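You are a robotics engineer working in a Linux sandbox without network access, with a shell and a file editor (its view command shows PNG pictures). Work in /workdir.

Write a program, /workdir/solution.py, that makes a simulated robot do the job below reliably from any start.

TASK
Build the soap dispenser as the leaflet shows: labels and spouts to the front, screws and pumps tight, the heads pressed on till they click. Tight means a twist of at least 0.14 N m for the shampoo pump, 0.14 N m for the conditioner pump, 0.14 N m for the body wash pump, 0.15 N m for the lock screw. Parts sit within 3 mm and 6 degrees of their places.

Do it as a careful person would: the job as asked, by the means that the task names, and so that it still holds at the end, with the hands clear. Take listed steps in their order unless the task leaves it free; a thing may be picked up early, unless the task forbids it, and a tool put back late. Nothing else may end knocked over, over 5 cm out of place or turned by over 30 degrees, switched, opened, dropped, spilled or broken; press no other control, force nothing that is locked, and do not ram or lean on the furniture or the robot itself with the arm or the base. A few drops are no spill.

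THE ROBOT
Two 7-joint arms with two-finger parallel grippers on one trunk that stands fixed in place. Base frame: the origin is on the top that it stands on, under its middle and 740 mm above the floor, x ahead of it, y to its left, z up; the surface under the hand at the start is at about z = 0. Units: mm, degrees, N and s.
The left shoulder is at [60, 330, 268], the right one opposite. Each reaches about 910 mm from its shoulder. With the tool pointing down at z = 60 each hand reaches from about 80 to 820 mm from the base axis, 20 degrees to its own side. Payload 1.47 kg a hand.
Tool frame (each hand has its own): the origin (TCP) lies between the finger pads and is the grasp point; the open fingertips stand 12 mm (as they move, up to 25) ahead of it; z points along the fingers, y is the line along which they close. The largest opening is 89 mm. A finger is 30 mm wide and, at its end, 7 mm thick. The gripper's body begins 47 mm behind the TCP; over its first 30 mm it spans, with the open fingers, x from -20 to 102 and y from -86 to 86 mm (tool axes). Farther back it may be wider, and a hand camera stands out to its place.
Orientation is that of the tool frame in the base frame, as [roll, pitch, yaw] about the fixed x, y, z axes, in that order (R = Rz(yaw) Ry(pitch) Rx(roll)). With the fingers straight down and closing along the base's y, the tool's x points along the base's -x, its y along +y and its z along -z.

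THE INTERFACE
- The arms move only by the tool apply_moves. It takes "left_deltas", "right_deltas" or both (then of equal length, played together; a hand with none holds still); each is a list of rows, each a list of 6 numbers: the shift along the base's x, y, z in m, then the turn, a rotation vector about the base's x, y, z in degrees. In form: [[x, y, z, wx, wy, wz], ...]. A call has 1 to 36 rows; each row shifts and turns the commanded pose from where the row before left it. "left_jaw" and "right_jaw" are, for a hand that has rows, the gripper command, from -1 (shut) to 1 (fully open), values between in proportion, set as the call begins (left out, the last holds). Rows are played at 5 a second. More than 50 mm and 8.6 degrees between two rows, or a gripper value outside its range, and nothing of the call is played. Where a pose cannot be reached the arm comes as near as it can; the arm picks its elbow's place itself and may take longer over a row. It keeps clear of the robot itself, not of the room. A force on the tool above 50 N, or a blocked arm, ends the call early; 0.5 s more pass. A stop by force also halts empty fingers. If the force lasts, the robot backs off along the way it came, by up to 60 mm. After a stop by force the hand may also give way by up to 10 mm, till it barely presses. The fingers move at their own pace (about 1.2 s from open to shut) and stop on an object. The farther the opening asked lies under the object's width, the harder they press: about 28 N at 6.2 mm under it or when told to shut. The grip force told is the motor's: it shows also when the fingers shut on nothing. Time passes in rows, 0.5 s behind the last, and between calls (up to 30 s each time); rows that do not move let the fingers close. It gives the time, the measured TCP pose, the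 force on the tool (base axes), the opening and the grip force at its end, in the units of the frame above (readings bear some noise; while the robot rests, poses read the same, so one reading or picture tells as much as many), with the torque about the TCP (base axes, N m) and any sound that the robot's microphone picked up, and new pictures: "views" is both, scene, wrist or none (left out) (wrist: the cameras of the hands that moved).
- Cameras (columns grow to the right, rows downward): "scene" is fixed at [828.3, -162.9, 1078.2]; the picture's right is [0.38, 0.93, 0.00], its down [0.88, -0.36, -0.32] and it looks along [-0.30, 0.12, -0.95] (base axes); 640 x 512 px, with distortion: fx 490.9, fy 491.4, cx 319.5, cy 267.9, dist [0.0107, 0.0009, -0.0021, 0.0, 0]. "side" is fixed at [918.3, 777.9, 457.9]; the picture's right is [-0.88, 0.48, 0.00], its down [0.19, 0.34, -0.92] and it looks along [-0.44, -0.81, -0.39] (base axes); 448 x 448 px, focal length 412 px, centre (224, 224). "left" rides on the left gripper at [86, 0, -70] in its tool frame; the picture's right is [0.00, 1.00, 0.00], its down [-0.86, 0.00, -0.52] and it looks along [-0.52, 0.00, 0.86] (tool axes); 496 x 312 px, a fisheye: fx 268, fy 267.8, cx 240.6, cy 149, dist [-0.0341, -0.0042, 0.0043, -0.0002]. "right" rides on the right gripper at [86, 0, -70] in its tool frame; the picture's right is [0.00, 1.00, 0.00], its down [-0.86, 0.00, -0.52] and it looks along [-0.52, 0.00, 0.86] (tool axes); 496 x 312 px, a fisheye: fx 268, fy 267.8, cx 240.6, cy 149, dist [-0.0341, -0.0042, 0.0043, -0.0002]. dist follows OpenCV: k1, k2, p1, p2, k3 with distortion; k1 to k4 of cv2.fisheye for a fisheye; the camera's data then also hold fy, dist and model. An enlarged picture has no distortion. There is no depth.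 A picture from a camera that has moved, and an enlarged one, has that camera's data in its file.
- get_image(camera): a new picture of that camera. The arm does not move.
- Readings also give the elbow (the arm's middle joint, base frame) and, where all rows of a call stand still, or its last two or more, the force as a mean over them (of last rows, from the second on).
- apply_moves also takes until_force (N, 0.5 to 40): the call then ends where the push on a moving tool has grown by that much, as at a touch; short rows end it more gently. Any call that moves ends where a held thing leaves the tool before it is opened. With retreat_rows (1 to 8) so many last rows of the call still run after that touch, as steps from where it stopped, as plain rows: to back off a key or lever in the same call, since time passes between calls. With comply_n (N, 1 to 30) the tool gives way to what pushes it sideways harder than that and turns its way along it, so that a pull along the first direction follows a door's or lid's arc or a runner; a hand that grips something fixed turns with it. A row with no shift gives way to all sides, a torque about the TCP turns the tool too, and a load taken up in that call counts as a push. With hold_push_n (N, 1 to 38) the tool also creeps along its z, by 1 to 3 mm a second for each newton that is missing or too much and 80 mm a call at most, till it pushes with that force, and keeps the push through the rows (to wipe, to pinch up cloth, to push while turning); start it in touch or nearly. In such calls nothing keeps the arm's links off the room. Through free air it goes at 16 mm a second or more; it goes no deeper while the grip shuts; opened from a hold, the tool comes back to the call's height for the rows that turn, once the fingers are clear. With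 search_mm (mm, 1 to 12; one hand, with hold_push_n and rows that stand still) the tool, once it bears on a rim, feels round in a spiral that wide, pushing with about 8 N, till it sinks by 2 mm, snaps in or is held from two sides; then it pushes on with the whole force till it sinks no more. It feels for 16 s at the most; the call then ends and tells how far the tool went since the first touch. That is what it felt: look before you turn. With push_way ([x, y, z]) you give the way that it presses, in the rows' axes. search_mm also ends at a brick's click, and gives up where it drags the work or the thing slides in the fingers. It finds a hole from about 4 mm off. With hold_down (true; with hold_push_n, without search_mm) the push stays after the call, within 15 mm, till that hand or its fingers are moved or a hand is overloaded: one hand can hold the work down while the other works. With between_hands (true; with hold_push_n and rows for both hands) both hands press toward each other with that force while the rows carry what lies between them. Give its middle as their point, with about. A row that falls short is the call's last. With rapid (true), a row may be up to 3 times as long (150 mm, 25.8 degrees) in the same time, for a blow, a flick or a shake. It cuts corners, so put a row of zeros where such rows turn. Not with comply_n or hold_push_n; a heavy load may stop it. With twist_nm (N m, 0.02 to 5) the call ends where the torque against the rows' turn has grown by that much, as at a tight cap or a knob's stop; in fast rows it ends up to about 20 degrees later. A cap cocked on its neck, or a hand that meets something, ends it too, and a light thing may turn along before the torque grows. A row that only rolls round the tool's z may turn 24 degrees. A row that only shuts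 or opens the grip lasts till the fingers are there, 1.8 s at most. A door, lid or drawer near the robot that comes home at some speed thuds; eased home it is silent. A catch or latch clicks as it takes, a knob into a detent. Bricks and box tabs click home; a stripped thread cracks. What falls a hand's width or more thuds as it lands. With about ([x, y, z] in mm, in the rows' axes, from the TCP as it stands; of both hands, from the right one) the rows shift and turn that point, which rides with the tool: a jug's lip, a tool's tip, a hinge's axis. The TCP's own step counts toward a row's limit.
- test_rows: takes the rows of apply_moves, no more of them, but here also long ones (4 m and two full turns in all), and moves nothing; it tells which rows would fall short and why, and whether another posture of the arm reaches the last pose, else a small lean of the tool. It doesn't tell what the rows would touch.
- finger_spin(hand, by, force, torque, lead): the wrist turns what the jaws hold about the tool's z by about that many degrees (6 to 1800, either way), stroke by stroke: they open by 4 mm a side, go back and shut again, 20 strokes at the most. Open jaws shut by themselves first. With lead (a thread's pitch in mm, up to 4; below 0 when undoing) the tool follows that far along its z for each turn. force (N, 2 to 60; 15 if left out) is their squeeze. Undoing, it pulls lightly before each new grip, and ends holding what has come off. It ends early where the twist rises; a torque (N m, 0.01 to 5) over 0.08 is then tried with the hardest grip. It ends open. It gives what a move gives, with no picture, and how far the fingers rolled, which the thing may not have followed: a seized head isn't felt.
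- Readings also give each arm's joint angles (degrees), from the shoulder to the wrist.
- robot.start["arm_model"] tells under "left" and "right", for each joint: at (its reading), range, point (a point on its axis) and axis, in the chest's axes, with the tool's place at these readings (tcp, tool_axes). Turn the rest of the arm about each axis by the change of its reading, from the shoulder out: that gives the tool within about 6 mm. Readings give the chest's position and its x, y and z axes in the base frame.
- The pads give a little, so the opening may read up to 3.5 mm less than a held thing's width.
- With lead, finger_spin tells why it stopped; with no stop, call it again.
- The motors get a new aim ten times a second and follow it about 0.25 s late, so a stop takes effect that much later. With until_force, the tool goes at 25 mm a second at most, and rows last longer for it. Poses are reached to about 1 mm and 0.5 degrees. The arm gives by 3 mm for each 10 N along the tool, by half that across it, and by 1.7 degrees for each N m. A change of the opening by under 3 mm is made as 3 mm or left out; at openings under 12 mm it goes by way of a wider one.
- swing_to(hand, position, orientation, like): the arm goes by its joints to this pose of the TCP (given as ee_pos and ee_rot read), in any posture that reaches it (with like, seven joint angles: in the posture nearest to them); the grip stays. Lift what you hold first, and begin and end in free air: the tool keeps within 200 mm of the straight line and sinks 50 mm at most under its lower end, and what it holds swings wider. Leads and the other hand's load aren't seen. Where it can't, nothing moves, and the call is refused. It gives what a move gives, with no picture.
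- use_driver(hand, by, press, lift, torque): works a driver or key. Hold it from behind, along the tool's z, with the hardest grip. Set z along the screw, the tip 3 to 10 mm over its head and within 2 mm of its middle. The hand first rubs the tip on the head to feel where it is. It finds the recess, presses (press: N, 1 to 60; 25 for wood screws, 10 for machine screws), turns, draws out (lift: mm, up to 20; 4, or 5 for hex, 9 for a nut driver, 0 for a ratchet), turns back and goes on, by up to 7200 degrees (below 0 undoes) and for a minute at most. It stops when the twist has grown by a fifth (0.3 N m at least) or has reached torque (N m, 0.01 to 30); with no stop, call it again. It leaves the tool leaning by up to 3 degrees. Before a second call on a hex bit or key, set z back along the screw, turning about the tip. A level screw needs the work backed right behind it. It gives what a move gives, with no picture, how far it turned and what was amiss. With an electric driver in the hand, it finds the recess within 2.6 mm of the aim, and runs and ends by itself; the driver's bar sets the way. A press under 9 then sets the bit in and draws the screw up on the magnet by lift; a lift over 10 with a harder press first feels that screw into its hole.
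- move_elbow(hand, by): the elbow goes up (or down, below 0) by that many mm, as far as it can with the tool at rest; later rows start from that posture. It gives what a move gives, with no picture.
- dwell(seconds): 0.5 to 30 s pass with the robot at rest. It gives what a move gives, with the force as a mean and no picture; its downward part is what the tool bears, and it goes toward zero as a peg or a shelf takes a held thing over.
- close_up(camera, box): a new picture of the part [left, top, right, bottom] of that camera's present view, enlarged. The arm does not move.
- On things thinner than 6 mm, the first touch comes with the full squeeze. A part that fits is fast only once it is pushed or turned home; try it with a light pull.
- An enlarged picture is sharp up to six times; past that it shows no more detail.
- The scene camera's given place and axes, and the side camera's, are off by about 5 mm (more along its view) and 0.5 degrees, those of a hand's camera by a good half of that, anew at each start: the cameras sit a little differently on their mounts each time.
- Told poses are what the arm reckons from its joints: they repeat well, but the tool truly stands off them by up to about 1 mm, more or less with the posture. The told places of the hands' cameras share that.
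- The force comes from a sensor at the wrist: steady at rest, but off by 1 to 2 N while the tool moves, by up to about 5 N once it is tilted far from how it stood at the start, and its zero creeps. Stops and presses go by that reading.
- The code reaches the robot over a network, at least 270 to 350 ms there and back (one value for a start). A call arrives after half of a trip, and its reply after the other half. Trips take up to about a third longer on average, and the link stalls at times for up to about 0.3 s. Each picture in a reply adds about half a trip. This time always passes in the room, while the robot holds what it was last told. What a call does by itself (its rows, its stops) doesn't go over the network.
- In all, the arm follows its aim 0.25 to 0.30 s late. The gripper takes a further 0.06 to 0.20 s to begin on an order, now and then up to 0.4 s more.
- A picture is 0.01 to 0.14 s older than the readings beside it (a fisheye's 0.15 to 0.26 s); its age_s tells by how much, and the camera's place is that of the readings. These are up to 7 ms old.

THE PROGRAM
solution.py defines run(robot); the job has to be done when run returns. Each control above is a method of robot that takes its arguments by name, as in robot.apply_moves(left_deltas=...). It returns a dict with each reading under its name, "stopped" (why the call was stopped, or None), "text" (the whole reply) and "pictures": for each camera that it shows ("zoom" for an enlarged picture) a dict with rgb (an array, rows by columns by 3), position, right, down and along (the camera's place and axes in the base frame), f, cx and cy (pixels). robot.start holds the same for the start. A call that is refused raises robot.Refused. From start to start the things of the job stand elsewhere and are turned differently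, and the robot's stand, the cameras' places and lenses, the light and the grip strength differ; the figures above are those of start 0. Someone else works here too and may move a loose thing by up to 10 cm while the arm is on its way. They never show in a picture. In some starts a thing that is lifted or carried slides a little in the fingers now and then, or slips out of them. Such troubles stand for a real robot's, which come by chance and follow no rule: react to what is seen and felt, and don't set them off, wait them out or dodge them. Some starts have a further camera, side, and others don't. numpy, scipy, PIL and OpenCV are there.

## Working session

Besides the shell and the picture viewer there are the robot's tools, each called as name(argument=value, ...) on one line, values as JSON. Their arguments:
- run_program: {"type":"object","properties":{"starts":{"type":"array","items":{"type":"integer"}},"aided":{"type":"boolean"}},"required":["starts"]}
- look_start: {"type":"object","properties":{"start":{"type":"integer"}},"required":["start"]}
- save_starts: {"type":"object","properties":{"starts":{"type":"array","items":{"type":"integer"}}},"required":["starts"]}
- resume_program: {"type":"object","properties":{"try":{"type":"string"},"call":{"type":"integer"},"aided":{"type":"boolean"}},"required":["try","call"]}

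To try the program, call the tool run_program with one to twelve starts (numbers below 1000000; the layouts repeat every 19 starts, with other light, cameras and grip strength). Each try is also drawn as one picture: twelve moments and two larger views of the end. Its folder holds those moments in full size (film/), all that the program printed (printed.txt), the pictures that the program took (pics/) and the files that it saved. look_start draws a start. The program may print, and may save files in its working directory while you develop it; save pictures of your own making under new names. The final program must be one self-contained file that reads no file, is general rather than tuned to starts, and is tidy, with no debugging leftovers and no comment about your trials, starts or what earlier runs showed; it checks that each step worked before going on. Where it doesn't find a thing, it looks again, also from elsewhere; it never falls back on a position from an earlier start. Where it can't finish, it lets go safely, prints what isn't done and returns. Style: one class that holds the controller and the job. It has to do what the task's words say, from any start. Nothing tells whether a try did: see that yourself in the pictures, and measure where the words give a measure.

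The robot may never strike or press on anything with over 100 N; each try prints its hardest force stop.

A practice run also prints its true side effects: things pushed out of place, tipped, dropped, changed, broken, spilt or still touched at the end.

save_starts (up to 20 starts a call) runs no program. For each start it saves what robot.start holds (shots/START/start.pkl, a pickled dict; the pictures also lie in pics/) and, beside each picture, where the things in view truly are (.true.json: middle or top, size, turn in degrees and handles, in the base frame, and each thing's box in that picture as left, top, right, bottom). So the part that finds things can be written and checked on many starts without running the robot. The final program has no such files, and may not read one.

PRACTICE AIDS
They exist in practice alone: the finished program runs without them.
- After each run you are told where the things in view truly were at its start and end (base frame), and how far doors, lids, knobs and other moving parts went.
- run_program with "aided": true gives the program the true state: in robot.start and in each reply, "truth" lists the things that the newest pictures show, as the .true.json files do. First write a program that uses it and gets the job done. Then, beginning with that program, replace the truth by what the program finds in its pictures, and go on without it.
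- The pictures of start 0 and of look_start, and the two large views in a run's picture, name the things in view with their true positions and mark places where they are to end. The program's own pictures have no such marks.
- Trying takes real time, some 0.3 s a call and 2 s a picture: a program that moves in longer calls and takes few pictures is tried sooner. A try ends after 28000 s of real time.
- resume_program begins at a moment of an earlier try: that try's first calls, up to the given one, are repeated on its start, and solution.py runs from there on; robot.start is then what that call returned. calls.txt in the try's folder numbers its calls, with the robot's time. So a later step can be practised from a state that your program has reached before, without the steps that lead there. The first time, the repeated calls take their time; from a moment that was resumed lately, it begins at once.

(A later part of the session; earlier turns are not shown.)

```bash
cd /workdir && (./mk.sh > /tmp/mk_all.txt 2>&1 &) ; sed -n 1,420p src/e_robot.py
```

```text
# ---------------------------------------------------------------- the controller and the job

ATTEMPTS, ROUNDS = 3, 3  # tries of a step in a row, and how often it comes up
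CRUISE = 140.0            # the hands cross the table above the tallest loose part
SURE, CLEAR = 0.45, 0.68  # the agreement at which a fit counts, and at which one view is enough
TIGHT, FIRM = 0.24, 0.18  # the twist that screws and pumps get, and the least that will do, N m
DRIFT = 0.3               # how far the tool swerves outward for each mm that the arm gives under a push
DOWN = [0, 0, -1]

# Heights in the stand's frame: a screw's tip and a pump's foot as they meet the thread, and tight.
SCREW_SET, SCREW_TIGHT = 109.5, 103.0
PUMP_SET, PUMP_TIGHT = 27.0, 18.5
SCREW_LEAD, PUMP_LEAD = 1.0, 3.0
SOCKET, RECESS = 10.0, 4.0  # how deep a stem goes into its head, and the key into a screw
SWING = 76.0  # a stroke of the key: a sixth of a turn to drop in, and the rest to turn the screw

# Places to try round a seat, the likeliest first: a camera tells less along its view (x) than across.
PECKS = sorted(((i + j / 2, 0.87 * j, 0) for i, j in product(range(-5, 6), repeat=2)),
               key=lambda spot: math.hypot(spot[0] + 0.35, 1.5 * spot[1]))[:42]

# Grip: the part's pose in the tool's frame. It came from origin and goes to place: a pose in the
# frame of the target that it is mounted on or, with no target, a pose at which it is set aside.
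Load = namedtuple("Load", "hand name grip width origin target place")

# The steps of one stage may be done in any order.
Step = namedtuple("Step", "stage what part action")


class Failed(Exception):
    """A step did not work."""


class Stuck(Failed):
    """A step did not work, though all things are where they are known to be."""


class Builder:
    def __init__(self, robot):
        self.robot = robot
        self.state = robot.start
        self.lenses = robot.start["pictures"]
        self.mounts = {camera: np.eye(4) for camera in ("scene", *SIDES)}
        self.tools = {hand: self.reading(hand) for hand in SIDES}  # steadier than single readings
        self.tint = None
        self.places = {}   # the pose of every known thing that is not in a hand or on the stand
        self.mounted = {}  # the poses of the mounted parts in the stand's frame
        self.load = None
        self.clicked = False

    # ---- moving

    def call(self, control, **arguments):
        reply = getattr(self.robot, control)(**arguments)
        if "left_ee_pos" in reply:
            self.state = reply
        self.clicked |= bool(re.search("snap|click", str(reply.get("heard"))))
        return reply

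    def reading(self, hand):
        pose = shift(*self.state[f"{hand}_ee_pos"])
        pose[:3, :3] = Rotation.from_euler("xyz", self.state[f"{hand}_ee_rot"], degrees=True).as_matrix()
        return pose

    def gap(self, hand):
        return self.state[f"{hand}_finger_gap"]

    def play(self, hand, rows, opening=None, pressing=False, **options):
        """Plays rows (mm and degrees) in as many calls as it takes; tells whether all were played.

        While the tool is pressing on something, its aim lies beyond where it stands.
        """
        aim = self.tools[hand]
        for row in rows:
            aim = shift(*(aim[:3, 3] + row[:3])) @ turn(*row[3:]) @ shift(*-aim[:3, 3]) @ aim
        rows = (np.array(rows) / [1000, 1000, 1000, 1, 1, 1]).tolist()
        if opening is not None:
            options[f"{hand}_jaw"] = float(np.clip(opening / 44.5 - 1, -1, 1))
        for first in range(0, len(rows), 36):
            stopped = self.call("apply_moves", **{f"{hand}_deltas": rows[first:first + 36]}, **options)["stopped"]
            if stopped:
                break
        astray = stopped or not pressing and differ(aim, self.reading(hand), 1.8, 0.8)
        self.tools[hand] = self.reading(hand) if astray else aim
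        if self.load and opening is None and not self.grips(self.load.hand, self.load.width):
            name, near = self.load.name, apart(self.held()[1], self.destination()) < 20
            self.places[name], self.load = self.destination() if near else self.load.origin, None
            raise Failed(f"the {name} slipped out of the fingers")
        return not stopped

    def grips(self, hand, width):
        return abs(self.gap(hand) - width) <= (2 if width < 8 else 4)

    def move(self, hand, *poses, step=40.0, rate=8.4, rest=2, **options):
        """Goes through the poses in straight lines and rests."""
        rows, start = [], self.tools[hand]
        for pose in poses:
            way = pose[:3, 3] - start[:3, 3]
            twist = Rotation.from_matrix(pose[:3, :3] @ start[:3, :3].T).as_rotvec(degrees=True)
            count = max(1, math.ceil(max(np.linalg.norm(way) / step, np.linalg.norm(twist) / rate)))
            rows += [np.append(way, twist) / count] * count
            start = pose
        return self.play(hand, rows + [np.zeros(6)] * rest, **options)

    def reach(self, hand, *poses, **options):
        """Goes through free air to the last of the poses, and makes sure that it got there."""
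        for way in (poses, poses[-1:]):
            if not self.move(hand, *way, **options):
                raise Failed(f"the {hand} hand was stopped: {self.state['stopped']}")
            if not differ(self.tools[hand], poses[-1], 1, 0.5):
                return
        raise Failed(f"the {hand} hand does not reach {poses[-1][:3, 3].round()}")

    def rise(self, hand, height, step=12.0, **options):
        return self.move(hand, shift(z=height) @ self.tools[hand], step=step, rest=0, **options)

    def lower(self, hand, goal, force=4.0, step=1.5, beyond=2.0):
        """Goes down to a pose and a little farther, till it touches; gives how far above it that was."""
        self.move(hand, shift(z=-beyond) @ goal, step=step, rest=1, until_force=force)
        return self.reading(hand)[2, 3] - goal[2, 3]

    def peck(self, hand, goal, spot, lift):
        """Goes up a little and down again to a spot beside the goal; gives how far above it that touched."""
        aim, height = shift(*apply(turn(z=tool_yaw(goal)), spot)) @ goal, self.tools[hand][2, 3] + lift
        self.move(hand, shift(z=lift) @ self.tools[hand], shift(z=height - aim[2, 3]) @ aim, step=3, rest=1)
        return self.lower(hand, aim, 3, step=1.0)

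    def force(self, hand):
        return np.array(self.state[f"{hand}_wrist_force"])

    def sinking(self, hand, depth):
        """The shift of the aim that pushes the tool straight down, though the arm gives."""
        return apply(turn(z=bearing(hand, self.tools[hand])), (-DRIFT * depth, 0, -depth))

    def press(self, hand, force):
        """Presses straight down from a touch, till there is a click or with this force, and lets up."""
        self.play(hand, np.zeros((3, 6)))
        start, idle = self.tools[hand], self.force(hand)
        for _ in range(14):
            gone, push = (self.reading(hand) - start)[:3, 3], self.force(hand) - idle
            self.note("pressing", gone, push, self.clicked)
            if self.clicked or push[2] > force or gone[2] < -SOCKET - 3:
                break
            aside = (0.1 * push - 0.6 * gone) * [1, 1, 0]
            self.move(hand, shift(*aside + self.sinking(hand, 3)) @ self.tools[hand], step=1.1, pressing=True)
        self.move(hand, shift(z=gone[2]) @ start, step=3)

    def jaws(self, hand, opening):
        self.play(hand, np.zeros((3, 6)), opening)

    def travel(self, hand, goal, opening=None, stay_high=False):
        """Goes to a pose over everything in the way, with the other arm aside."""
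        for other in SIDES:
            if other != hand:
                self.park(other)
        self.cross(hand, goal, opening, stay_high)

    def berth(self, hand):
        return shift(330, 540 * SIDES[hand], 330) @ downward(38 * SIDES[hand])

    def park(self, hand):
        """Takes a hand aside, and unwinds its arm if that has flipped over."""
        if differ(self.tools[hand], self.berth(hand), 30, 20):
            self.cross(hand, self.berth(hand), stay_high=True)
        if np.abs(np.subtract(self.state[f"{hand}_joint angles"], POSTURE)).max() > 110:
            self.call("swing_to", hand=hand, position=self.state[f"{hand}_ee_pos"],
                      orientation=self.state[f"{hand}_ee_rot"], like=POSTURE)
            self.tools[hand] = self.reading(hand)

    def cross(self, hand, goal, opening=None, stay_high=False):
        """Goes up, over and down to a pose, turning the way that suits the wrist."""
        self.raise_elbow(hand)
        start = self.tools[hand]
        wound = SIDES[hand] * self.state[f"{hand}_joint angles"][6]
        wound += wrap(wrist_turn(hand, start) - wound)
        spin = wrist_turn(hand, goal) - wound + wrap(bearing(hand, goal) - bearing(hand, start))
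        lean = Rotation.from_matrix(start[:3, :3].T @ (turn(z=-spin) @ goal)[:3, :3]).as_rotvec(degrees=True)
        count = max(1, math.ceil(max(apart(start, goal) / 39, (abs(spin) + np.linalg.norm(lean)) / 8.2)))
        poses = []
        for share in np.linspace(0, 1, count + 1):
            pose = turn(z=share * spin) @ start @ turn(*(share * lean))
            pose[:3, 3] = start[:3, 3] + share * (goal[:3, 3] - start[:3, 3])
            poses.append(pose)
        needs = self.safe_heights(hand, poses, opening, CRUISE if apart(start, goal) > 90 else 0)
        for pose, need in zip(poses, np.minimum(np.maximum.accumulate(needs), np.maximum.accumulate(needs[::-1])[::-1])):
            pose[2, 3] = need
        self.reach(hand, *poses, *([] if stay_high else [goal]), step=48, opening=opening)

    def raise_elbow(self, hand):
        """Keeps the elbow over the arm's line, or the shoulder would wind itself up."""
        aside = apply(turn(z=-bearing(hand, self.tools[hand])), self.state[f"{hand}_elbow"] - shoulder(hand))[1]
        if abs(aside) > 85:
            self.call("move_elbow", hand=hand, by=100)
            self.tools[hand] = self.reading(hand)

    def safe_heights(self, hand, poses, opening, lowest):
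        """For each pose the TCP's height at which the hand and its load pass over the things nearby."""
        local = [surface(gripper(round(gap))) for gap in (self.gap(hand), opening) if gap is not None]
        margin = 15
        if self.load and self.load.hand == hand:
            local, margin = [*local, apply(self.load.grip, surface(model_of(self.load.name)))], 30
        near, broad = (relief(self.obstacles(), by) for by in (25, 60))
        heights = []
        for pose in poses:
            points = apply(pose, np.vstack(local))
            heights.append(pose[2, 3] + max(0, margin - headroom(near, points).min(), lowest - points[:, 2].min(),
                                            60 - headroom(broad, arm_line(hand, pose)).min()))
        return np.array(heights)

    # ---- what is where

    def pose_of(self, name):
        return self.places["stand"] @ self.mounted[name] if name in self.mounted else self.places[name]

    def world(self, *without):
        """The known things outside the hands as models and poses."""
        return [(model_of(name), self.pose_of(name)) for name in (*self.places, *self.mounted) if name not in without]

    def looks(self, name):
        """The model that a thing is fitted by, and what it stands for: the stand goes with its large parts."""
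        parts = [part for part in self.mounted if name == "stand" and kind_of(part) in ("flask", "yoke")]
        model = model_of(name)
        for part in parts:
            x, y, z = self.mounted[part][:3, 3].round(1)
            model += tuple(solid._replace(x=solid.x + x, y=solid.y + y, low=solid.low + z, high=solid.high + z)
                           for solid in model_of(part))
        return model, [name, *parts]

    def on_tray(self, point):
        return any((np.abs(apply(inv(self.places[tray]), point)[:2]) < (137, 132)).all()
                   for tray in TRAYS if tray in self.places)

    def obstacles(self, without=None):
        """The known things, and the room behind and beside the trays, which the hands leave alone."""
        things = [(grown(model, 3) if model is KEY else model, pose) for model, pose in self.world(without)]
        if all(tray in self.places for tray in TRAYS):
            (back, _), (right, left) = self.area(*TRAYS, margin=25)
            behind = tuple(Solid(28, left - right, 1, 0, 40 * k, 14 - 28 * k, (left + right) / 2) for k in range(1, 8))
            beside = tuple(Solid(500, 200, 1, 0, 120, 100, y) for y in (right - 105, left + 105))
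            things.append((behind + beside, shift(back)))
        return things

    def area(self, *names, margin):
        """The bounds in x and in y of some things."""
        points = np.vstack([apply(self.pose_of(name), surface(model_of(name))) for name in names])
        return tuple(zip(points.min(0)[:2] - margin, points.max(0)[:2] + margin))

    def sunk(self, pose):
        """How deep a part at this pose stands in a holder."""
        return max(0, -headroom(relief(self.world(), 0), pose[None, :3, 3])[0])

    def nearer_hand(self, pose):
        return "left" if pose[1, 3] > 0 else "right"

    # ---- seeing

    def look(self, camera, *things, margin):
        """A view that shows the things (models and poses) and a margin round them as large as it can."""
        points = np.vstack([apply(pose, surface(grown(model, margin))) for model, pose in things])
        lens = self.lenses[camera]
        told = self.tools[camera] @ CAMERA if camera in SIDES else camera_pose(lens)
        pixels = project(lens, points, told @ self.mounts[camera])
        size = np.array(lens["rgb"].shape[1::-1])
        low, high = np.clip(pixels.min(0), 0, size), np.clip(pixels.max(0), 0, size)
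        if camera in SIDES and (high - low).max() > size[1]:
            picture = self.call("get_image", camera=camera)["pictures"][camera]
        else:
            half = np.maximum((high - low) / 2, size[0] / 12)
            middle = np.clip((low + high) / 2, half, size - half)
            box = [int(round(value)) for value in (*(middle - half), *(middle + half))]
            picture = self.call("close_up", camera=camera, box=box)["pictures"]["zoom"]
            picture = shrunk(picture, np.linalg.norm(points.mean(0) - told[:3, 3]) / picture["f"] / 0.12)
        if camera not in SIDES:
            return make_view(picture, self.mounts[camera])
        self.tools[camera] = camera_pose(picture) @ inv(CAMERA)
        hand = grown(gripper(round(self.gap(camera)))[:-2], 1.2)
        return make_view(picture, self.mounts[camera], [(hand, self.tools[camera])])

    def look_from(self, hand, yaw, ahead, height, model, pose, margin):
        """A view of a thing from the side toward yaw, with the tool so far that way and so high."""
        points = apply(pose, surface(model))
        middle = (points.min(0) + points.max(0)) / 2
        arm = apply(flat(*middle, yaw), [ahead, 0, 0])[:2] - shoulder(hand)[:2]
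        place = shoulder(hand)[:2] + arm * min(1, 655 / np.linalg.norm(arm))
        self.travel(hand, shift(*place, height) @ downward(yaw), stay_high=True)
        return self.look(hand, (model, pose), margin=margin)

    def overview(self):
        """The table as the scene camera sees it with both arms aside, in three enlarged views."""
        for hand in SIDES:
            self.park(hand)
        return [self.look("scene", ((Solid(420, 400, 1, 0, 100),), shift(510, y)), margin=0) for y in (-340, 0, 340)]

    def scout(self, area):
        """An area of the table as the hand cameras see it from high above."""
        (back, front), (right, left) = area
        views = []
        for y in np.linspace(right + 90, left - 90, math.ceil((left - right) / 240)):
            pose = shift((back + front) / 2, y)
            views.append(self.look_from(self.nearer_hand(pose), 0, 90, 290, RIM, pose, 100))
        return views

    def find(self, views, name, part, area):
        """The best place for a thing in the views, and how well they bear it out."""
        model, fits = self.looks(name)[0], []
        if name in TRAYS:
            frames = [frame for each in search(views, part, area, self.tint, 3) for frame in turned(each, 90)]
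        elif upright(part.posture):
            frames = search(views, part, area, self.tint, 7)
        else:
            frames = [each for each in search(views, part, area, self.tint, 25)
                      if any(in_sight(view, apply(each, [[0, 0, part.level]]), self.world(name))[0] for view in views)]
            frames = [frame for each in frames[:5] or [shift()] for frame in turned(each, 180)]
        if part.floor < POST_TOP:
            frames = [flat(*frame[:2, 3], part.floor * self.on_tray(frame[:3, 3]), yaw_of(frame)) for frame in frames]
        if name in self.places and upright(self.places[name]) == upright(part.posture):
            frames.append(self.places[name] @ inv(part.posture))
        for frame in frames:
            if name in FIXTURES:
                pose, score = fit(views, model, frame, (4, 4, 9, 0, 0, 1.5), step=2.0)
                pose = flat(*pose[:2, 3], 0, yaw_of(pose))
            elif upright(part.posture):
                pose, score = fit(views, model, frame, (4.5, 4.5, 0, 0, 0, 4 * bool(part.period)), step=1.5)
            else:
                pose, score = fit(views, model, frame @ part.posture, (6, 6, 0, 0, 6, 5), step=1.5, pivot=frame)
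            if part.colour:
                score *= min(1, colour_share(views, part, pose, self.tint) / 0.3)
            fits.append((pose, score * self.vacant(name, pose)))
        self.note("find", name, fits)
        return best_of(fits)

    def vacant(self, name, pose):
        """Whether no other thing of its like is known to lie at this pose."""
        like = FIXTURES if name in FIXTURES else ("stand", *LONG_PARTS)
        return name not in like or all(apart(self.places[other], pose) > (150 if name in FIXTURES else 30)
                                       for other in like if other != name and other in self.places)

    def locate(self, views, name):
        """Finds a thing in the views, first on the trays; tells whether it did."""
        searches = [] if name in FIXTURES else [(PARTS[name], self.area(*TRAYS, margin=0))]
        searches += [(parts[name], TABLE) for parts in (PARTS, FALLEN) if name in parts]
        pose, score = None, 0
        for part, area in searches:
            if score < CLEAR and (found := self.find(views, name, part, area))[1] > score + 0.04:
                pose, score = found
        if score > SURE:
            self.places[name] = pose
        return score > SURE

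    def seek(self, views, name):
        """Finds a thing in the views or else with the hand cameras."""
        if not self.locate(views, name) and not self.locate(self.scout(((330, 690), (-540, 540))), name):
            raise Failed(f"the {name} is not to be found")

    def survey(self):
        """Finds everything but the screws, and how the cameras sit."""
        views = self.overview()
        for name in FIXTURES:
            self.seek(views, name)
        self.calibrate("scene", FIXTURES, [views], (9, 9, 9, 0, 0, 1))
        rough, self.tint = self.places["stand"], table_tint(views, self.places["stand"])
        for hand in SIDES:
            stand = self.places["stand"]
            close = [self.look_from(hand, bearing(hand, stand) + spin, 40, height, STAND, stand, 10)
                     for spin, height in ((-115, 175), (-40, 215), (40, 165), (115, 190))]
            self.places["stand"] = fit(close, STAND, stand, (24, 24, 0, 0, 0, 3), step=3.0)[0]
            self.calibrate(hand, ["stand"], [[view] for view in close], (13, 13, 9, 0, 0, 3))
        correction = self.places["stand"] @ inv(rough)
        for view in views:
            view["pose"] = correction @ view["pose"]
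        self.mounts["scene"] = inv(views[0]["told"]) @ views[0]["pose"]
        for name in TRAYS:
            self.places[name] = correction @ self.places[name]
        for name in PARTS:
            if name not in FIXTURES:
                self.seek(views, name)

    def calibrate(self, camera, names, groups, widest):
        """Finds how a camera sits from things on the table; each group of views is from one place."""
        for spans, step in ((widest, 2.0), ((4, 4, 4, 0, 0, 1), 1.0), ((2, 2, 2, 0, 0, 0.5), 1.0)):
            sightings = []
            for name in names:
                model, seen = model_of(name), []
                for views in groups:
                    pose = fit(views, model, self.places[name], spans, step=step)[0]
                    view = max(views, key=lambda each: len(visible_edges(each, model, pose, 8.0)[0]))
                    seen.append((view, refine(views, model, pose, pose, (2, 2, 2, 1, 1, 1))))
                sightings.append((model, seen))
            self.mounts[camera], poses = calibrate(sightings)
            self.places.update(zip(names, poses))
            for view in sum(groups, []):
                view["pose"] = view["told"] @ self.mounts[camera]
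        scores = [agreement(views, STAND, self.places["stand"]) for views in groups]
        self.note("calibrated", camera, self.mounts[camera], self.places["stand"], scores)
        if min(scores) < SURE:
            raise Failed(f"the {camera} camera does not show the stand where it was")

    def note(self, *arguments):
        pass

    def find_screws(self):
        """Finds the screws that are not yet mounted, standing or lying."""
        for name in SCREWS:
            self.places.pop(name, None)
        missing, found = [name for name in SCREWS if name not in self.mounted], []
        block, area = apply(self.places["pump tray"], [*BLOCK, 17]), self.area(*FIXTURES, margin=45)
        from_above = partial(self.scout, self.area(*TRAYS, margin=0))
        for views, reach in ((self.overview, 70), (self.overview, 1000), (from_above, 70), (from_above, 1000)):
            spots = dark_spots(views(), area, block, reach, self.world(), self.tint)
            for spot in spots[(np.abs(apply(inv(self.places["stand"]), spots))[:, :2] > (112, 56)).any(1)][:5]:
                if all(apart(shift(*spot), pose @ shift(z=12)) > 15 for pose in found):
                    pose, score = self.inspect(spot)
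                    if score > SURE:
                        found.append(pose)
                    self.places.update(zip(missing, sorted(found, key=lean_of)))
                    if len(found) == len(missing):
                        return
        raise Failed("a screw is not to be found")
```

```bash
cd /workdir && sed -n 420,810p src/e_robot.py
```

```text
    def inspect(self, spot):
        """The pose of a screw on the floor near a spot as seen from two sides, and how well it is borne out."""
        spot = shift(*spot[:2], TRAY_FLOOR * self.on_tray(spot))
        hand = self.nearer_hand(shift(y=100) @ spot)
        views = [self.look_from(hand, bearing(hand, spot) + spin, 10, 75, (rod(60, 0, 26),), spot, 4) for spin in (-60, 60)]
        if apart(spot, self.places["pump tray"]) < 170:
            self.measure(views, "pump tray", (4, 4, 0, 0, 0, 0.3))
        pose, score = fit_screw(views, spot, self.world())
        self.note("inspect", pose, score)
        return pose, score

    def view_round(self, name, pose):
        """A part's pose near this one as seen from two sides, and how well it is borne out."""
        model, others, is_round = model_of(name), self.world(name), HANDLING[kind_of(name)].period == 30
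        if upright(pose):
            pivot = flat(*apply(pose, [0, 0, model[-1].high]), yaw_of(pose))
            tilt, spin, slack, starts = 3, 5 * (not is_round), 4, [pose]
            if name in LONG_PARTS:  # it may lie on something
                starts = [stepped(pose, pivot, (0, 0, *step, 0)) for step in product((0, 16), (0, -15, 15), (0, -6, 6))]
        else:
            pivot = flat(*apply(pose @ inv(LYING[kind_of(name)]), [0, 0, 20]), heading(pose[:, 2]))
            tilt, spin, slack, starts = 6, 5, 4 * (not is_round), [pose]
            if not is_round:  # a flask may lie on an edge, or the other way round
                starts = [pose @ shift(z=52.7) @ turn(x=flip) @ turn(z=roll) @ shift(z=-52.7)
                          for flip in (0, 180) for roll in (0, -12, 12)]
        hand, top = self.nearer_hand(pivot), apply(pose, surface(model))[:, 2].max()
        views = [self.look_from(hand, bearing(hand, pivot) + side, 35, top + 75, model, pose, 20) for side in (-55, 55)]
        poses = [fit(views, model, start, (12, 12, 12, 0, tilt, spin), others, 2.0, pivot)[0] for start in starts]
        poses = [refine(views, model, each, pivot, (2, 2, 2, slack, 4, spin), others) for each in poses]
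        return best_of((each, agreement(views, model, each, others)) for each in poses)

    def examine(self, name):
        """Measures a part from two sides, in case it is higher, lower or more aslant than was thought."""
        pose = self.places[name]
        if name in SCREWS and pose[2, 3] < 50:
            pose, score = self.inspect(apply(self.places.pop(name), [0, 0, 12]))
        else:
            pose, score = self.view_round(name, pose)
            self.note("examined", name, pose, score)
            if lean_of(pose) < 1.5:
                pose = flat(*pose[:3, 3], yaw_of(pose))
        if score < SURE:
            raise Failed(f"the {name} is not where it should be")
        self.places[name] = pose

    def face_front(self, name):
        """Turns a flask's known pose so that its front is the side with the label."""
        hand = self.nearer_hand(self.places[name])
        *faces, last = sorted(turned(self.places[name], 90), key=lambda pose: pose[0, 1])
        for pose in faces:
            view = self.look_from(hand, yaw_of(pose) - 90, 45, 185, FLASK, pose, 10)
            pose, score = fit([view], FLASK, pose, (8, 8, 0, 0, 0, 4), self.world(name))
            if score < SURE:
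                raise Failed(f"the {name} is not where it was")
            if shows_label(view, pose):
                break
        else:
            pose = last
        self.places[name] = pose

    def measure(self, views, name, spans):
        """Corrects a thing's known pose if the views show it near there; tells how well they do."""
        model, names = self.looks(name)
        others = self.world(*names) + ([self.held()] if self.load else [])
        pose, score = fit(views, model, self.pose_of(name), spans, others, max(1.0, max(spans[:3]) / 7))
        if score > SURE and name in self.mounted:
            self.mounted[name] = inv(self.places["stand"]) @ pose
        elif score > SURE:
            self.places[name] = pose
        return score

    def expect(self, views, name, spans):
        if self.measure(views, name, spans) < SURE:
            raise Failed(f"the {name} is not where it should be")

    def check_load(self, view, widely):
        """Measures how the held part sits in the fingers, where it may have slid."""
        hand, name, grip, width = self.load[:4]
        if name == "key":  # its handle is too round for a fit: see gauge_key
            return
        model, pose, others = model_of(name), self.tools[hand] @ grip, self.world()
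        pads = flat(*apply(self.tools[hand], [0, 0, fingertip(width) - 5]), tool_yaw(self.tools[hand]))
        if kind_of(name) == "head":  # it may turn between the pads
            pose = fit([view], model, pose, (0.5, 0.5, 0, 0, 0, 25), others)[0]
        snug = (1.0, 0.5, 0.15, 0.4, 0.6, 0.5)
        pose, score = fit([view], model, pose, snug, others, pivot=pads)
        steps = [(0, 0, z, 0, tilt, 0) for z in (0, -12, -24) for tilt in (0, -12, 12)] if widely else [np.zeros(6)]
        slid, better = best_of(fit([view], model, stepped(pose, pads, step), (2, 0.4, 6, 0.3, 6, 0.3), others, 1.2, pads)
                               for step in steps)
        if name not in SCREWS and better > max(score + 0.08, CLEAR) and differ(pose, slid, 1.5, 2.5):
            self.note("slid", name, inv(pose) @ slid, score, better)
            pose, score = slid, better
        # Most parts sit in the fingers just as they were measured before, unless they clearly moved.
        moved = np.linalg.norm(apply(pose - self.tools[hand] @ grip, surface(model)), axis=1).max()
        self.note("moved", round(moved, 1))
        if score > SURE and (moved > 2.8 or name in SCREWS):
            self.settle(pose)

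    # ---- planning

    def reliefs(self, without=None):
        return [relief(self.obstacles(without), margin) for margin in (0.4, 3.5, 55)]

    def strains(self, name, options, poses, reliefs):
        """For each hand and hold, the least strain with the part at one of the poses, and that pose."""
        rise = HANDLING[kind_of(name)].depth + 35
        table = np.array([[strain(hand, pose @ hold.pose, hold.opening, rise, reliefs) for pose in poses]
                          for hand, hold in options])
        return table.min(1), [poses[index] for index in table.argmin(1)]

    def ease(self, name, pose, reliefs):
        """The least strain with which a part at this pose can be gripped."""
        options = [(hand, hold) for hand in SIDES for hold in holds(kind_of(name))]
        return self.strains(name, options, turned(pose, HANDLING[kind_of(name)].period), reliefs)[0].min()

    def hindrance(self, name):
        """How hard it is to grip a part where it is; infinite if it is hemmed in."""
        return self.ease(name, self.places[name], self.reliefs(name)) if name in self.places else 0

    def spare_places(self, name):
        """Poses on free floor in and between the trays at which a part may be set aside; each with its equals."""
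        kind, near, places = kind_of(name), relief(self.world(name), 22), []
        period = HANDLING[kind].period
        for x, y in product(*(np.arange(low, high, 38) for low, high in self.area(*TRAYS, margin=-35))):
            spot = shift(x, y, TRAY_FLOOR * self.on_tray((x, y, 0)))
            postures = [turned(pose, period) for pose in turned(spot, 30)[:period // 30] if kind not in ("pump", "key")]
            if not upright(self.places[name]) or name in SCREWS:
                postures += [[pose @ LYING[kind]] for pose in turned(spot, 30)]
            places += [poses for poses in postures
                       if ground(near, apply(poses[0], surface(model_of(name)))).max() <= spot[2, 3] + 1]
        if kind == "yoke":  # on its bearers
            places.append(turned(self.places["flask tray"] @ shift(z=PARTS[name].floor), period))
        return places

    def plan(self, name, seats):
        """How to carry a part to one of its equal seats, setting it aside to grip it anew if need be.

        Gives the hand, the hold, the part's pose for it, where to carry it, and whether that is aside.
        """
        kind, reliefs = kind_of(name), self.reliefs(name)
        options = [(hand, hold) for hand in SIDES for hold in holds(kind)]
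        takes, starts = self.strains(name, options, turned(self.places[name], HANDLING[kind].period), reliefs)
        costs, goals = self.strains(name, options, seats, reliefs)
        extras = np.array([hold.cost for _, hold in options])
        costs, aside = costs + extras, np.zeros(len(options), bool)
        if kind != "pump":  # a lying flask or screw is first stood up
            costs[[lean_of(hold.pose) < 155 or hold.cost >= MAKESHIFT for _, hold in options]] = np.inf
        if (takes + costs).min() == np.inf and takes.min() < np.inf:
            useful = np.flatnonzero((takes + extras <= np.sort(takes + extras)[:10].max()) & (takes < np.inf)
                                    | (costs < np.inf) | (extras < 0.5))
            options, starts, goals = ([each[index] for index in useful] for each in (options, starts, goals))
            takes, extras, costs, aside = (each[useful] for each in (takes, extras, costs, aside))
            spare = [self.strains(name, options, poses, reliefs) for poses in self.spare_places(name)]
            table = np.array([strains + apart(poses[0], self.places[name]) / 800 for strains, poses in spare])
            table = table.reshape(-1, len(options))
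            for _ in range(2):
                via = table + (table + costs).min(1, keepdims=True) + extras + 20
                for index in np.flatnonzero(via.min(0, initial=np.inf) < costs):
                    place = via[:, index].argmin()
                    costs[index], goals[index], aside[index] = via[place, index], spare[place][1][index], True
        best = np.argmin(takes + costs)
        self.note("plan", name, options[best], takes[best], costs[best], starts[best], goals[best], aside[best])
        if takes[best] + costs[best] == np.inf:
            raise Failed(f"there is no way to grip the {name}")
        hand, hold = options[best]
        if strain(hand, starts[best] @ hold.pose, opening_for(hold.width), 35, reliefs) < takes[best] + 0.3:
            hold = hold._replace(opening=opening_for(hold.width))
        return hand, hold, starts[best], goals[best], aside[best]

    # ---- taking and placing

    def approach(self, name, seats, span):
        """Brings the hand that suits over a part and measures it within span; gives the score and the plan."""
        hand, hold, pose, goal, aside = self.plan(name, seats)
        self.places[name], model, tool = pose, model_of(name), pose @ hold.pose
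        over = apply(pose, surface(model))[:, 2].max() + 25 - apply(tool, surface(gripper(hold.opening)))[:, 2].min()
        self.travel(hand, shift(z=over) @ tool, hold.opening)
        spin = 0 if HANDLING[kind_of(name)].period == 30 and upright(pose) else 5
        score = self.measure([self.look(hand, (model, pose), margin=11)], name, (span, span, 0, 0, 0, spin))
        return score * (apart(pose, self.places[name]) < 4), (hand, hold, over, goal, aside)

    def take(self, name, target, seat):
        """Picks a part up so that it can go to its seat, a pose in the target's frame."""
        frame = self.pose_of(target)
        seats = turned(frame @ seat, HANDLING[kind_of(name)].period)
        stray = not upright(self.places[name]) or name in SCREWS and self.places[name][2, 3] < 50
        score, plan = (0, None) if stray or self.hindrance(name) == np.inf else self.approach(name, seats, 8)
        if score < CLEAR:
            if name in LONG_PARTS:  # moved along itself, it would look much the same from so near
                self.seek(self.overview(), name)
            self.examine(name)
            for _ in range(3):
                if name in SCREWS and not upright(self.places[name]) and self.hindrance(name) == np.inf:
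                    self.shove(name)
            plan = self.approach(name, seats, 1.5)[1]
        hand, hold, over, goal, aside = plan
        tool = self.places[name] @ hold.pose
        self.reach(hand, shift(z=over - 3) @ tool, shift(z=over - 18) @ tool, step=15, rest=0)
        if self.lower(hand, shift(z=3) @ tool, 6, step=5, beyond=0) > 3 or self.lower(hand, tool, 3, 1, beyond=0) > 2.5:
            raise Failed(f"the fingers met something over the {name}")
        self.jaws(hand, 0)
        if not self.grips(hand, hold.width):
            raise Failed(f"the fingers did not close on the {name}")
        origin = self.places.pop(name)
        self.load = Load(hand, name, inv(self.tools[hand]) @ origin, hold.width, origin,
                         *((None, goal) if aside else (target, inv(frame) @ goal)))
        if not self.rise(hand, 20, step=5, until_force=7):
            self.move(hand, tool, step=2)
            self.places[name] = origin
            self.let_go()
            raise Failed(f"the {name} does not come free")
        if self.sunk(origin) > 30:
            self.rise(hand, self.sunk(origin) - 8)

    def shove(self, name):
        """Pushes a lying screw with one finger, sideways or back, to where it can be gripped."""
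        reliefs, pose, hand = self.reliefs(name), self.places[name], self.nearer_hand(self.places["pump tray"])
        options = [(np.inf, None, None, None, None)]
        for spin, distance, aside in product(range(0, 181, 15), (15, 30, 45), (0, -1, 1, -2, 2)):
            frame = flat(*(pose @ inv(LYING["screw"]))[:3, 3], yaw_of(self.places["pump tray"]) + spin)
            if ground(reliefs[0], apply(frame, [[x, 0, 0] for x in range(distance + 5)])).max() > frame[2, 3] + 1:
                continue
            rear = apply(inv(frame) @ pose, surface(SCREW))[:, 0].min() - 5
            ways = []
            for gap, side, way, pitch, roll in product((14, 28), (-1, 1), (-1, 1), (0, 15, 30), (0, 15)):
                finger = turn(x=-roll * side) @ grasp((0, -side * (gap + 7) / 2, 0), 90 - 90 * way, -way * pitch, gap, way * CORNER)
                start, end = (frame @ shift(rear + x, aside, 8.4) @ finger for x in (-3, distance))
                ways.append((sum(strain(hand, tool, gap, 30, reliefs) for tool in (start, end)), gap, start, end))
            cost, *way = min(ways, key=lambda each: each[0])
            push = shift(*distance * frame[:3, 0])
            if cost < np.inf:
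                options.append((cost + min(self.ease(name, push @ pose, reliefs), 20) - distance / 30 + abs(aside) / 4,
                                *way, push))
        cost, gap, start, end, push = min(options, key=lambda option: option[0])
        self.note("shove", cost, hand, gap, start, end)
        if cost == np.inf:
            raise Failed(f"there is no way to free the {name}")
        self.travel(hand, shift(z=35) @ start, gap)
        if self.lower(hand, start, 3, step=3, beyond=0) < 3:
            self.move(hand, shift(z=self.tools[hand][2, 3] - start[2, 3]) @ end, step=3, until_force=8)
        self.rise(hand, 30)
        self.places[name] = push @ pose
        self.examine(name)

    def tool_for(self, pose):
        """The tool's pose that brings the held part to this pose."""
        return pose @ inv(self.load.grip)

    def held(self):
        return model_of(self.load.name), self.tools[self.load.hand] @ self.load.grip

    def settle(self, pose):
        """Takes note that the held part is at this pose."""
        self.load = self.load._replace(grip=inv(self.tools[self.load.hand]) @ pose)

    def destination(self):
        return self.pose_of(self.load.target) @ self.load.place if self.load.target else self.load.place

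    def let_go(self):
        """Opens the hand that holds a part and takes it up; tells which hand that is."""
        hand, width, self.load = self.load.hand, self.load.width, None
        self.jaws(hand, opening_for(width))
        self.rise(hand, 45)
        return hand

    def set_down(self, place):
        """Stands or lays the held part on a free place, or puts it back into its holder."""
        hand, name, depth = self.load.hand, self.load.name, self.sunk(place)
        self.travel(hand, self.tool_for(shift(z=depth + 40) @ place))
        self.check_load(self.look(hand, self.held(), margin=15), widely=True)
        self.reach(hand, self.tool_for(shift(z=depth + 8) @ place), step=10, rest=0)
        if not self.peck_in(self.tool_for(shift(z=-2) @ place), max(6, depth / 2) + 2):
            raise Failed(f"the {name} met something as it was set down")
        self.places[name] = place
        self.let_go()

    def align(self, depth):
        """Brings the held part close over its seat; gives the tool's pose for that seat."""
        hand, target = self.load.hand, self.load.target
        self.travel(hand, self.tool_for(shift(z=depth + 35) @ self.destination()))
        view = self.look(hand, self.held(), (STAND, self.places["stand"]), margin=12)
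        self.check_load(view, widely=True)
        self.expect([view], "stand", (6, 6, 0, 0, 0, 2))
        goal = self.tool_for(self.destination())
        self.reach(hand, shift(z=depth + 30) @ goal, shift(z=depth + 14) @ goal, step=10, rest=0)
        if self.lower(hand, shift(z=min(depth + 4, 26)) @ goal, step=5, beyond=0) > 4:
            raise Stuck(f"the {self.load.name} met something over its place")
        view = self.look(hand, self.held(), (model_of(self.load.name), self.destination()), margin=14)
        self.check_load(view, widely=False)
        self.measure([view], target, (1.5, 1.5, 0, 0, 0, 0.5 if target == "stand" else 0))
        return self.tool_for(self.destination())

    def peck_in(self, goal, within, tries=len(PECKS)):
        """Lowers the held part till the tool is this near its goal, trying round about where it catches."""
        centre, spots, catch = np.zeros(3), PECKS[:tries], -np.inf
        while spots:
            spot = centre + 0.9 * np.array(spots.pop(0))
            short = self.peck(self.load.hand, goal, spot, 1.8 * (catch > 0))
            self.note("short", self.load.name, spot[:2], round(short, 1))
            if short < within:
                return True
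            if short < catch - 3:  # through one hole and on the rim of the next
                centre, spots = spot, PECKS[1:tries]
            catch = short if catch < 0 else min(catch, short)
        return False

    def drop_in(self, goal, within):
        """Pecks a screw in. If it catches too high it has slid down, which the camera takes for a shift its way."""
        hand, post = self.load.hand, POST_TOP - SCREW_SET
        short = self.peck(hand, goal, (0, 0, 0), 0)
        self.note("short", self.load.name, np.zeros(2), round(short, 1))
        if short < within:
            return True
        slide = short - post if short < post + YOKE[0].high - 1 else short - post - YOKE[0].high
        if slide > 1:
            sight = (self.held()[1] - self.tools[hand] @ CAMERA)[:3, 3]
            self.settle(shift(*-slide * sight / sight[2]) @ self.held()[1])
        self.rise(hand, 1.8, step=3)
        return self.peck_in(self.tool_for(self.destination()), within)

    def rub_in(self, goal, within):
        """Lowers the held part till the tool is this near its goal, feeling round under a push where it catches."""
        hand, depth = self.load.hand, HANDLING[kind_of(self.load.name)].depth
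        for spin in (0, -1, 1):
            aim = self.tool_for(goal @ self.load.grip @ turn(z=spin))
            self.move(hand, shift(z=depth + 3) @ aim, step=3, rest=1)
            if self.lower(hand, aim, 3, step=1.0) > within:
                self.play(hand, np.zeros((3, 6)), hold_push_n=8, search_mm=3, push_way=DOWN)
            self.note("short", self.load.name, np.array([spin, 0.0]), round(self.reading(hand)[2, 3] - goal[2, 3], 1))
            if self.reading(hand)[2, 3] - goal[2, 3] < within:
                return True
            self.rise(hand, 8, step=3)
        return False

    def slip_on(self, goal, drop):
        """Feels how high a held head stands beside its socket, then for where it drops lower than that."""
        rim = self.peck(self.load.hand, goal, (0, 5.5, 0), 0)
        self.note("rim", round(rim, 1))
        self.rise(self.load.hand, 3, step=3)
        return self.peck_in(goal, rim - drop)

    def draw_in(self, push, force, hinge, tilt):
        """Draws the held part against a side of its seat and tilts it about a hinge in its own frame."""
        hand = self.load.hand
        self.move(hand, shift(*push) @ self.tools[hand], step=1.0, until_force=force)
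        level = stepped(self.tools[hand], self.held()[1] @ hinge, (0, 0, 0, *tilt))
        return any(self.move(hand, level, rate=2, until_force=4) for _ in range(2))

    def tip_in(self, goal, within):
        """Dips one edge or corner of the held part into its seat, draws it against the sides and lays it flat."""
        hand, name, grip, width = self.load[:4]
        (angle, edge, way, slope, end), reliefs = TIPPING[name], self.reliefs()
        rim = goal @ grip @ shift(z=HANDLING[name].depth)
        lengthwise, crosswise = rim[:3, 0], rim[:3, 1]

        def tipped(side, along, height):
            return self.tool_for(rim @ shift(end + along - slope, side * (edge + 4 * way), height)
                                 @ turn(x=-side * angle) @ turn(y=slope) @ shift(-end, -side * edge))

        def effort(side):
            tool = tipped(side, 0, 4)
            return (min(strain(hand, tool, round(width), 5, reliefs), 50)
                    + np.linalg.norm(arm_line(hand, tool)[0] - shoulder(hand)) / 200)

        side = min((-1, 1), key=effort)
        corner = shift(end, side * edge)
        for along, past in ((0, 2.7), (-1.3, 3.3), (1.3, 3.3), (-2.6, 4), (2.6, 4), (0, 4.5)):
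            self.move(hand, tipped(side, along, 4), step=3)
            short = self.lower(hand, tipped(side, along, -4.5), 3, step=1.0, beyond=0)
            self.note("dipped", name, side, along, round(short, 1))
            inside = short < 2.3
            if inside and slope:
                inside = self.draw_in((slope + past - along) * lengthwise, 2.5, corner, (0, -slope, 0))
                along = (self.held()[1] - rim)[:3, 3] @ lengthwise - 0.5
            if inside and self.draw_in(-side * way * (3.2 + past) * crosswise, 8, corner, (side * angle, 0, 0)):
                short = self.lower(hand, shift(*along * lengthwise) @ goal, 5)
                self.note("short", name, np.array([along, 0.0]), round(short, 1))
                if short < within:
                    return True
            self.rise(hand, rim[2, 3] + 3 - apply(self.held()[1], surface(model_of(name)))[:, 2].min(), step=3)
        return False

    def insert(self, depth):
        """Brings the held part into its seat, which it enters by this depth."""
        kind = kind_of(self.load.name)
        way_in = {"grid": self.tip_in, "yoke": self.tip_in, "flask": self.rub_in, "screw": self.drop_in,
                  "head": self.slip_on}.get(kind, self.peck_in)
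        if not way_in(self.align(depth), HANDLING[kind].within):
            raise Stuck(f"the {self.load.name} does not go into its place")
```

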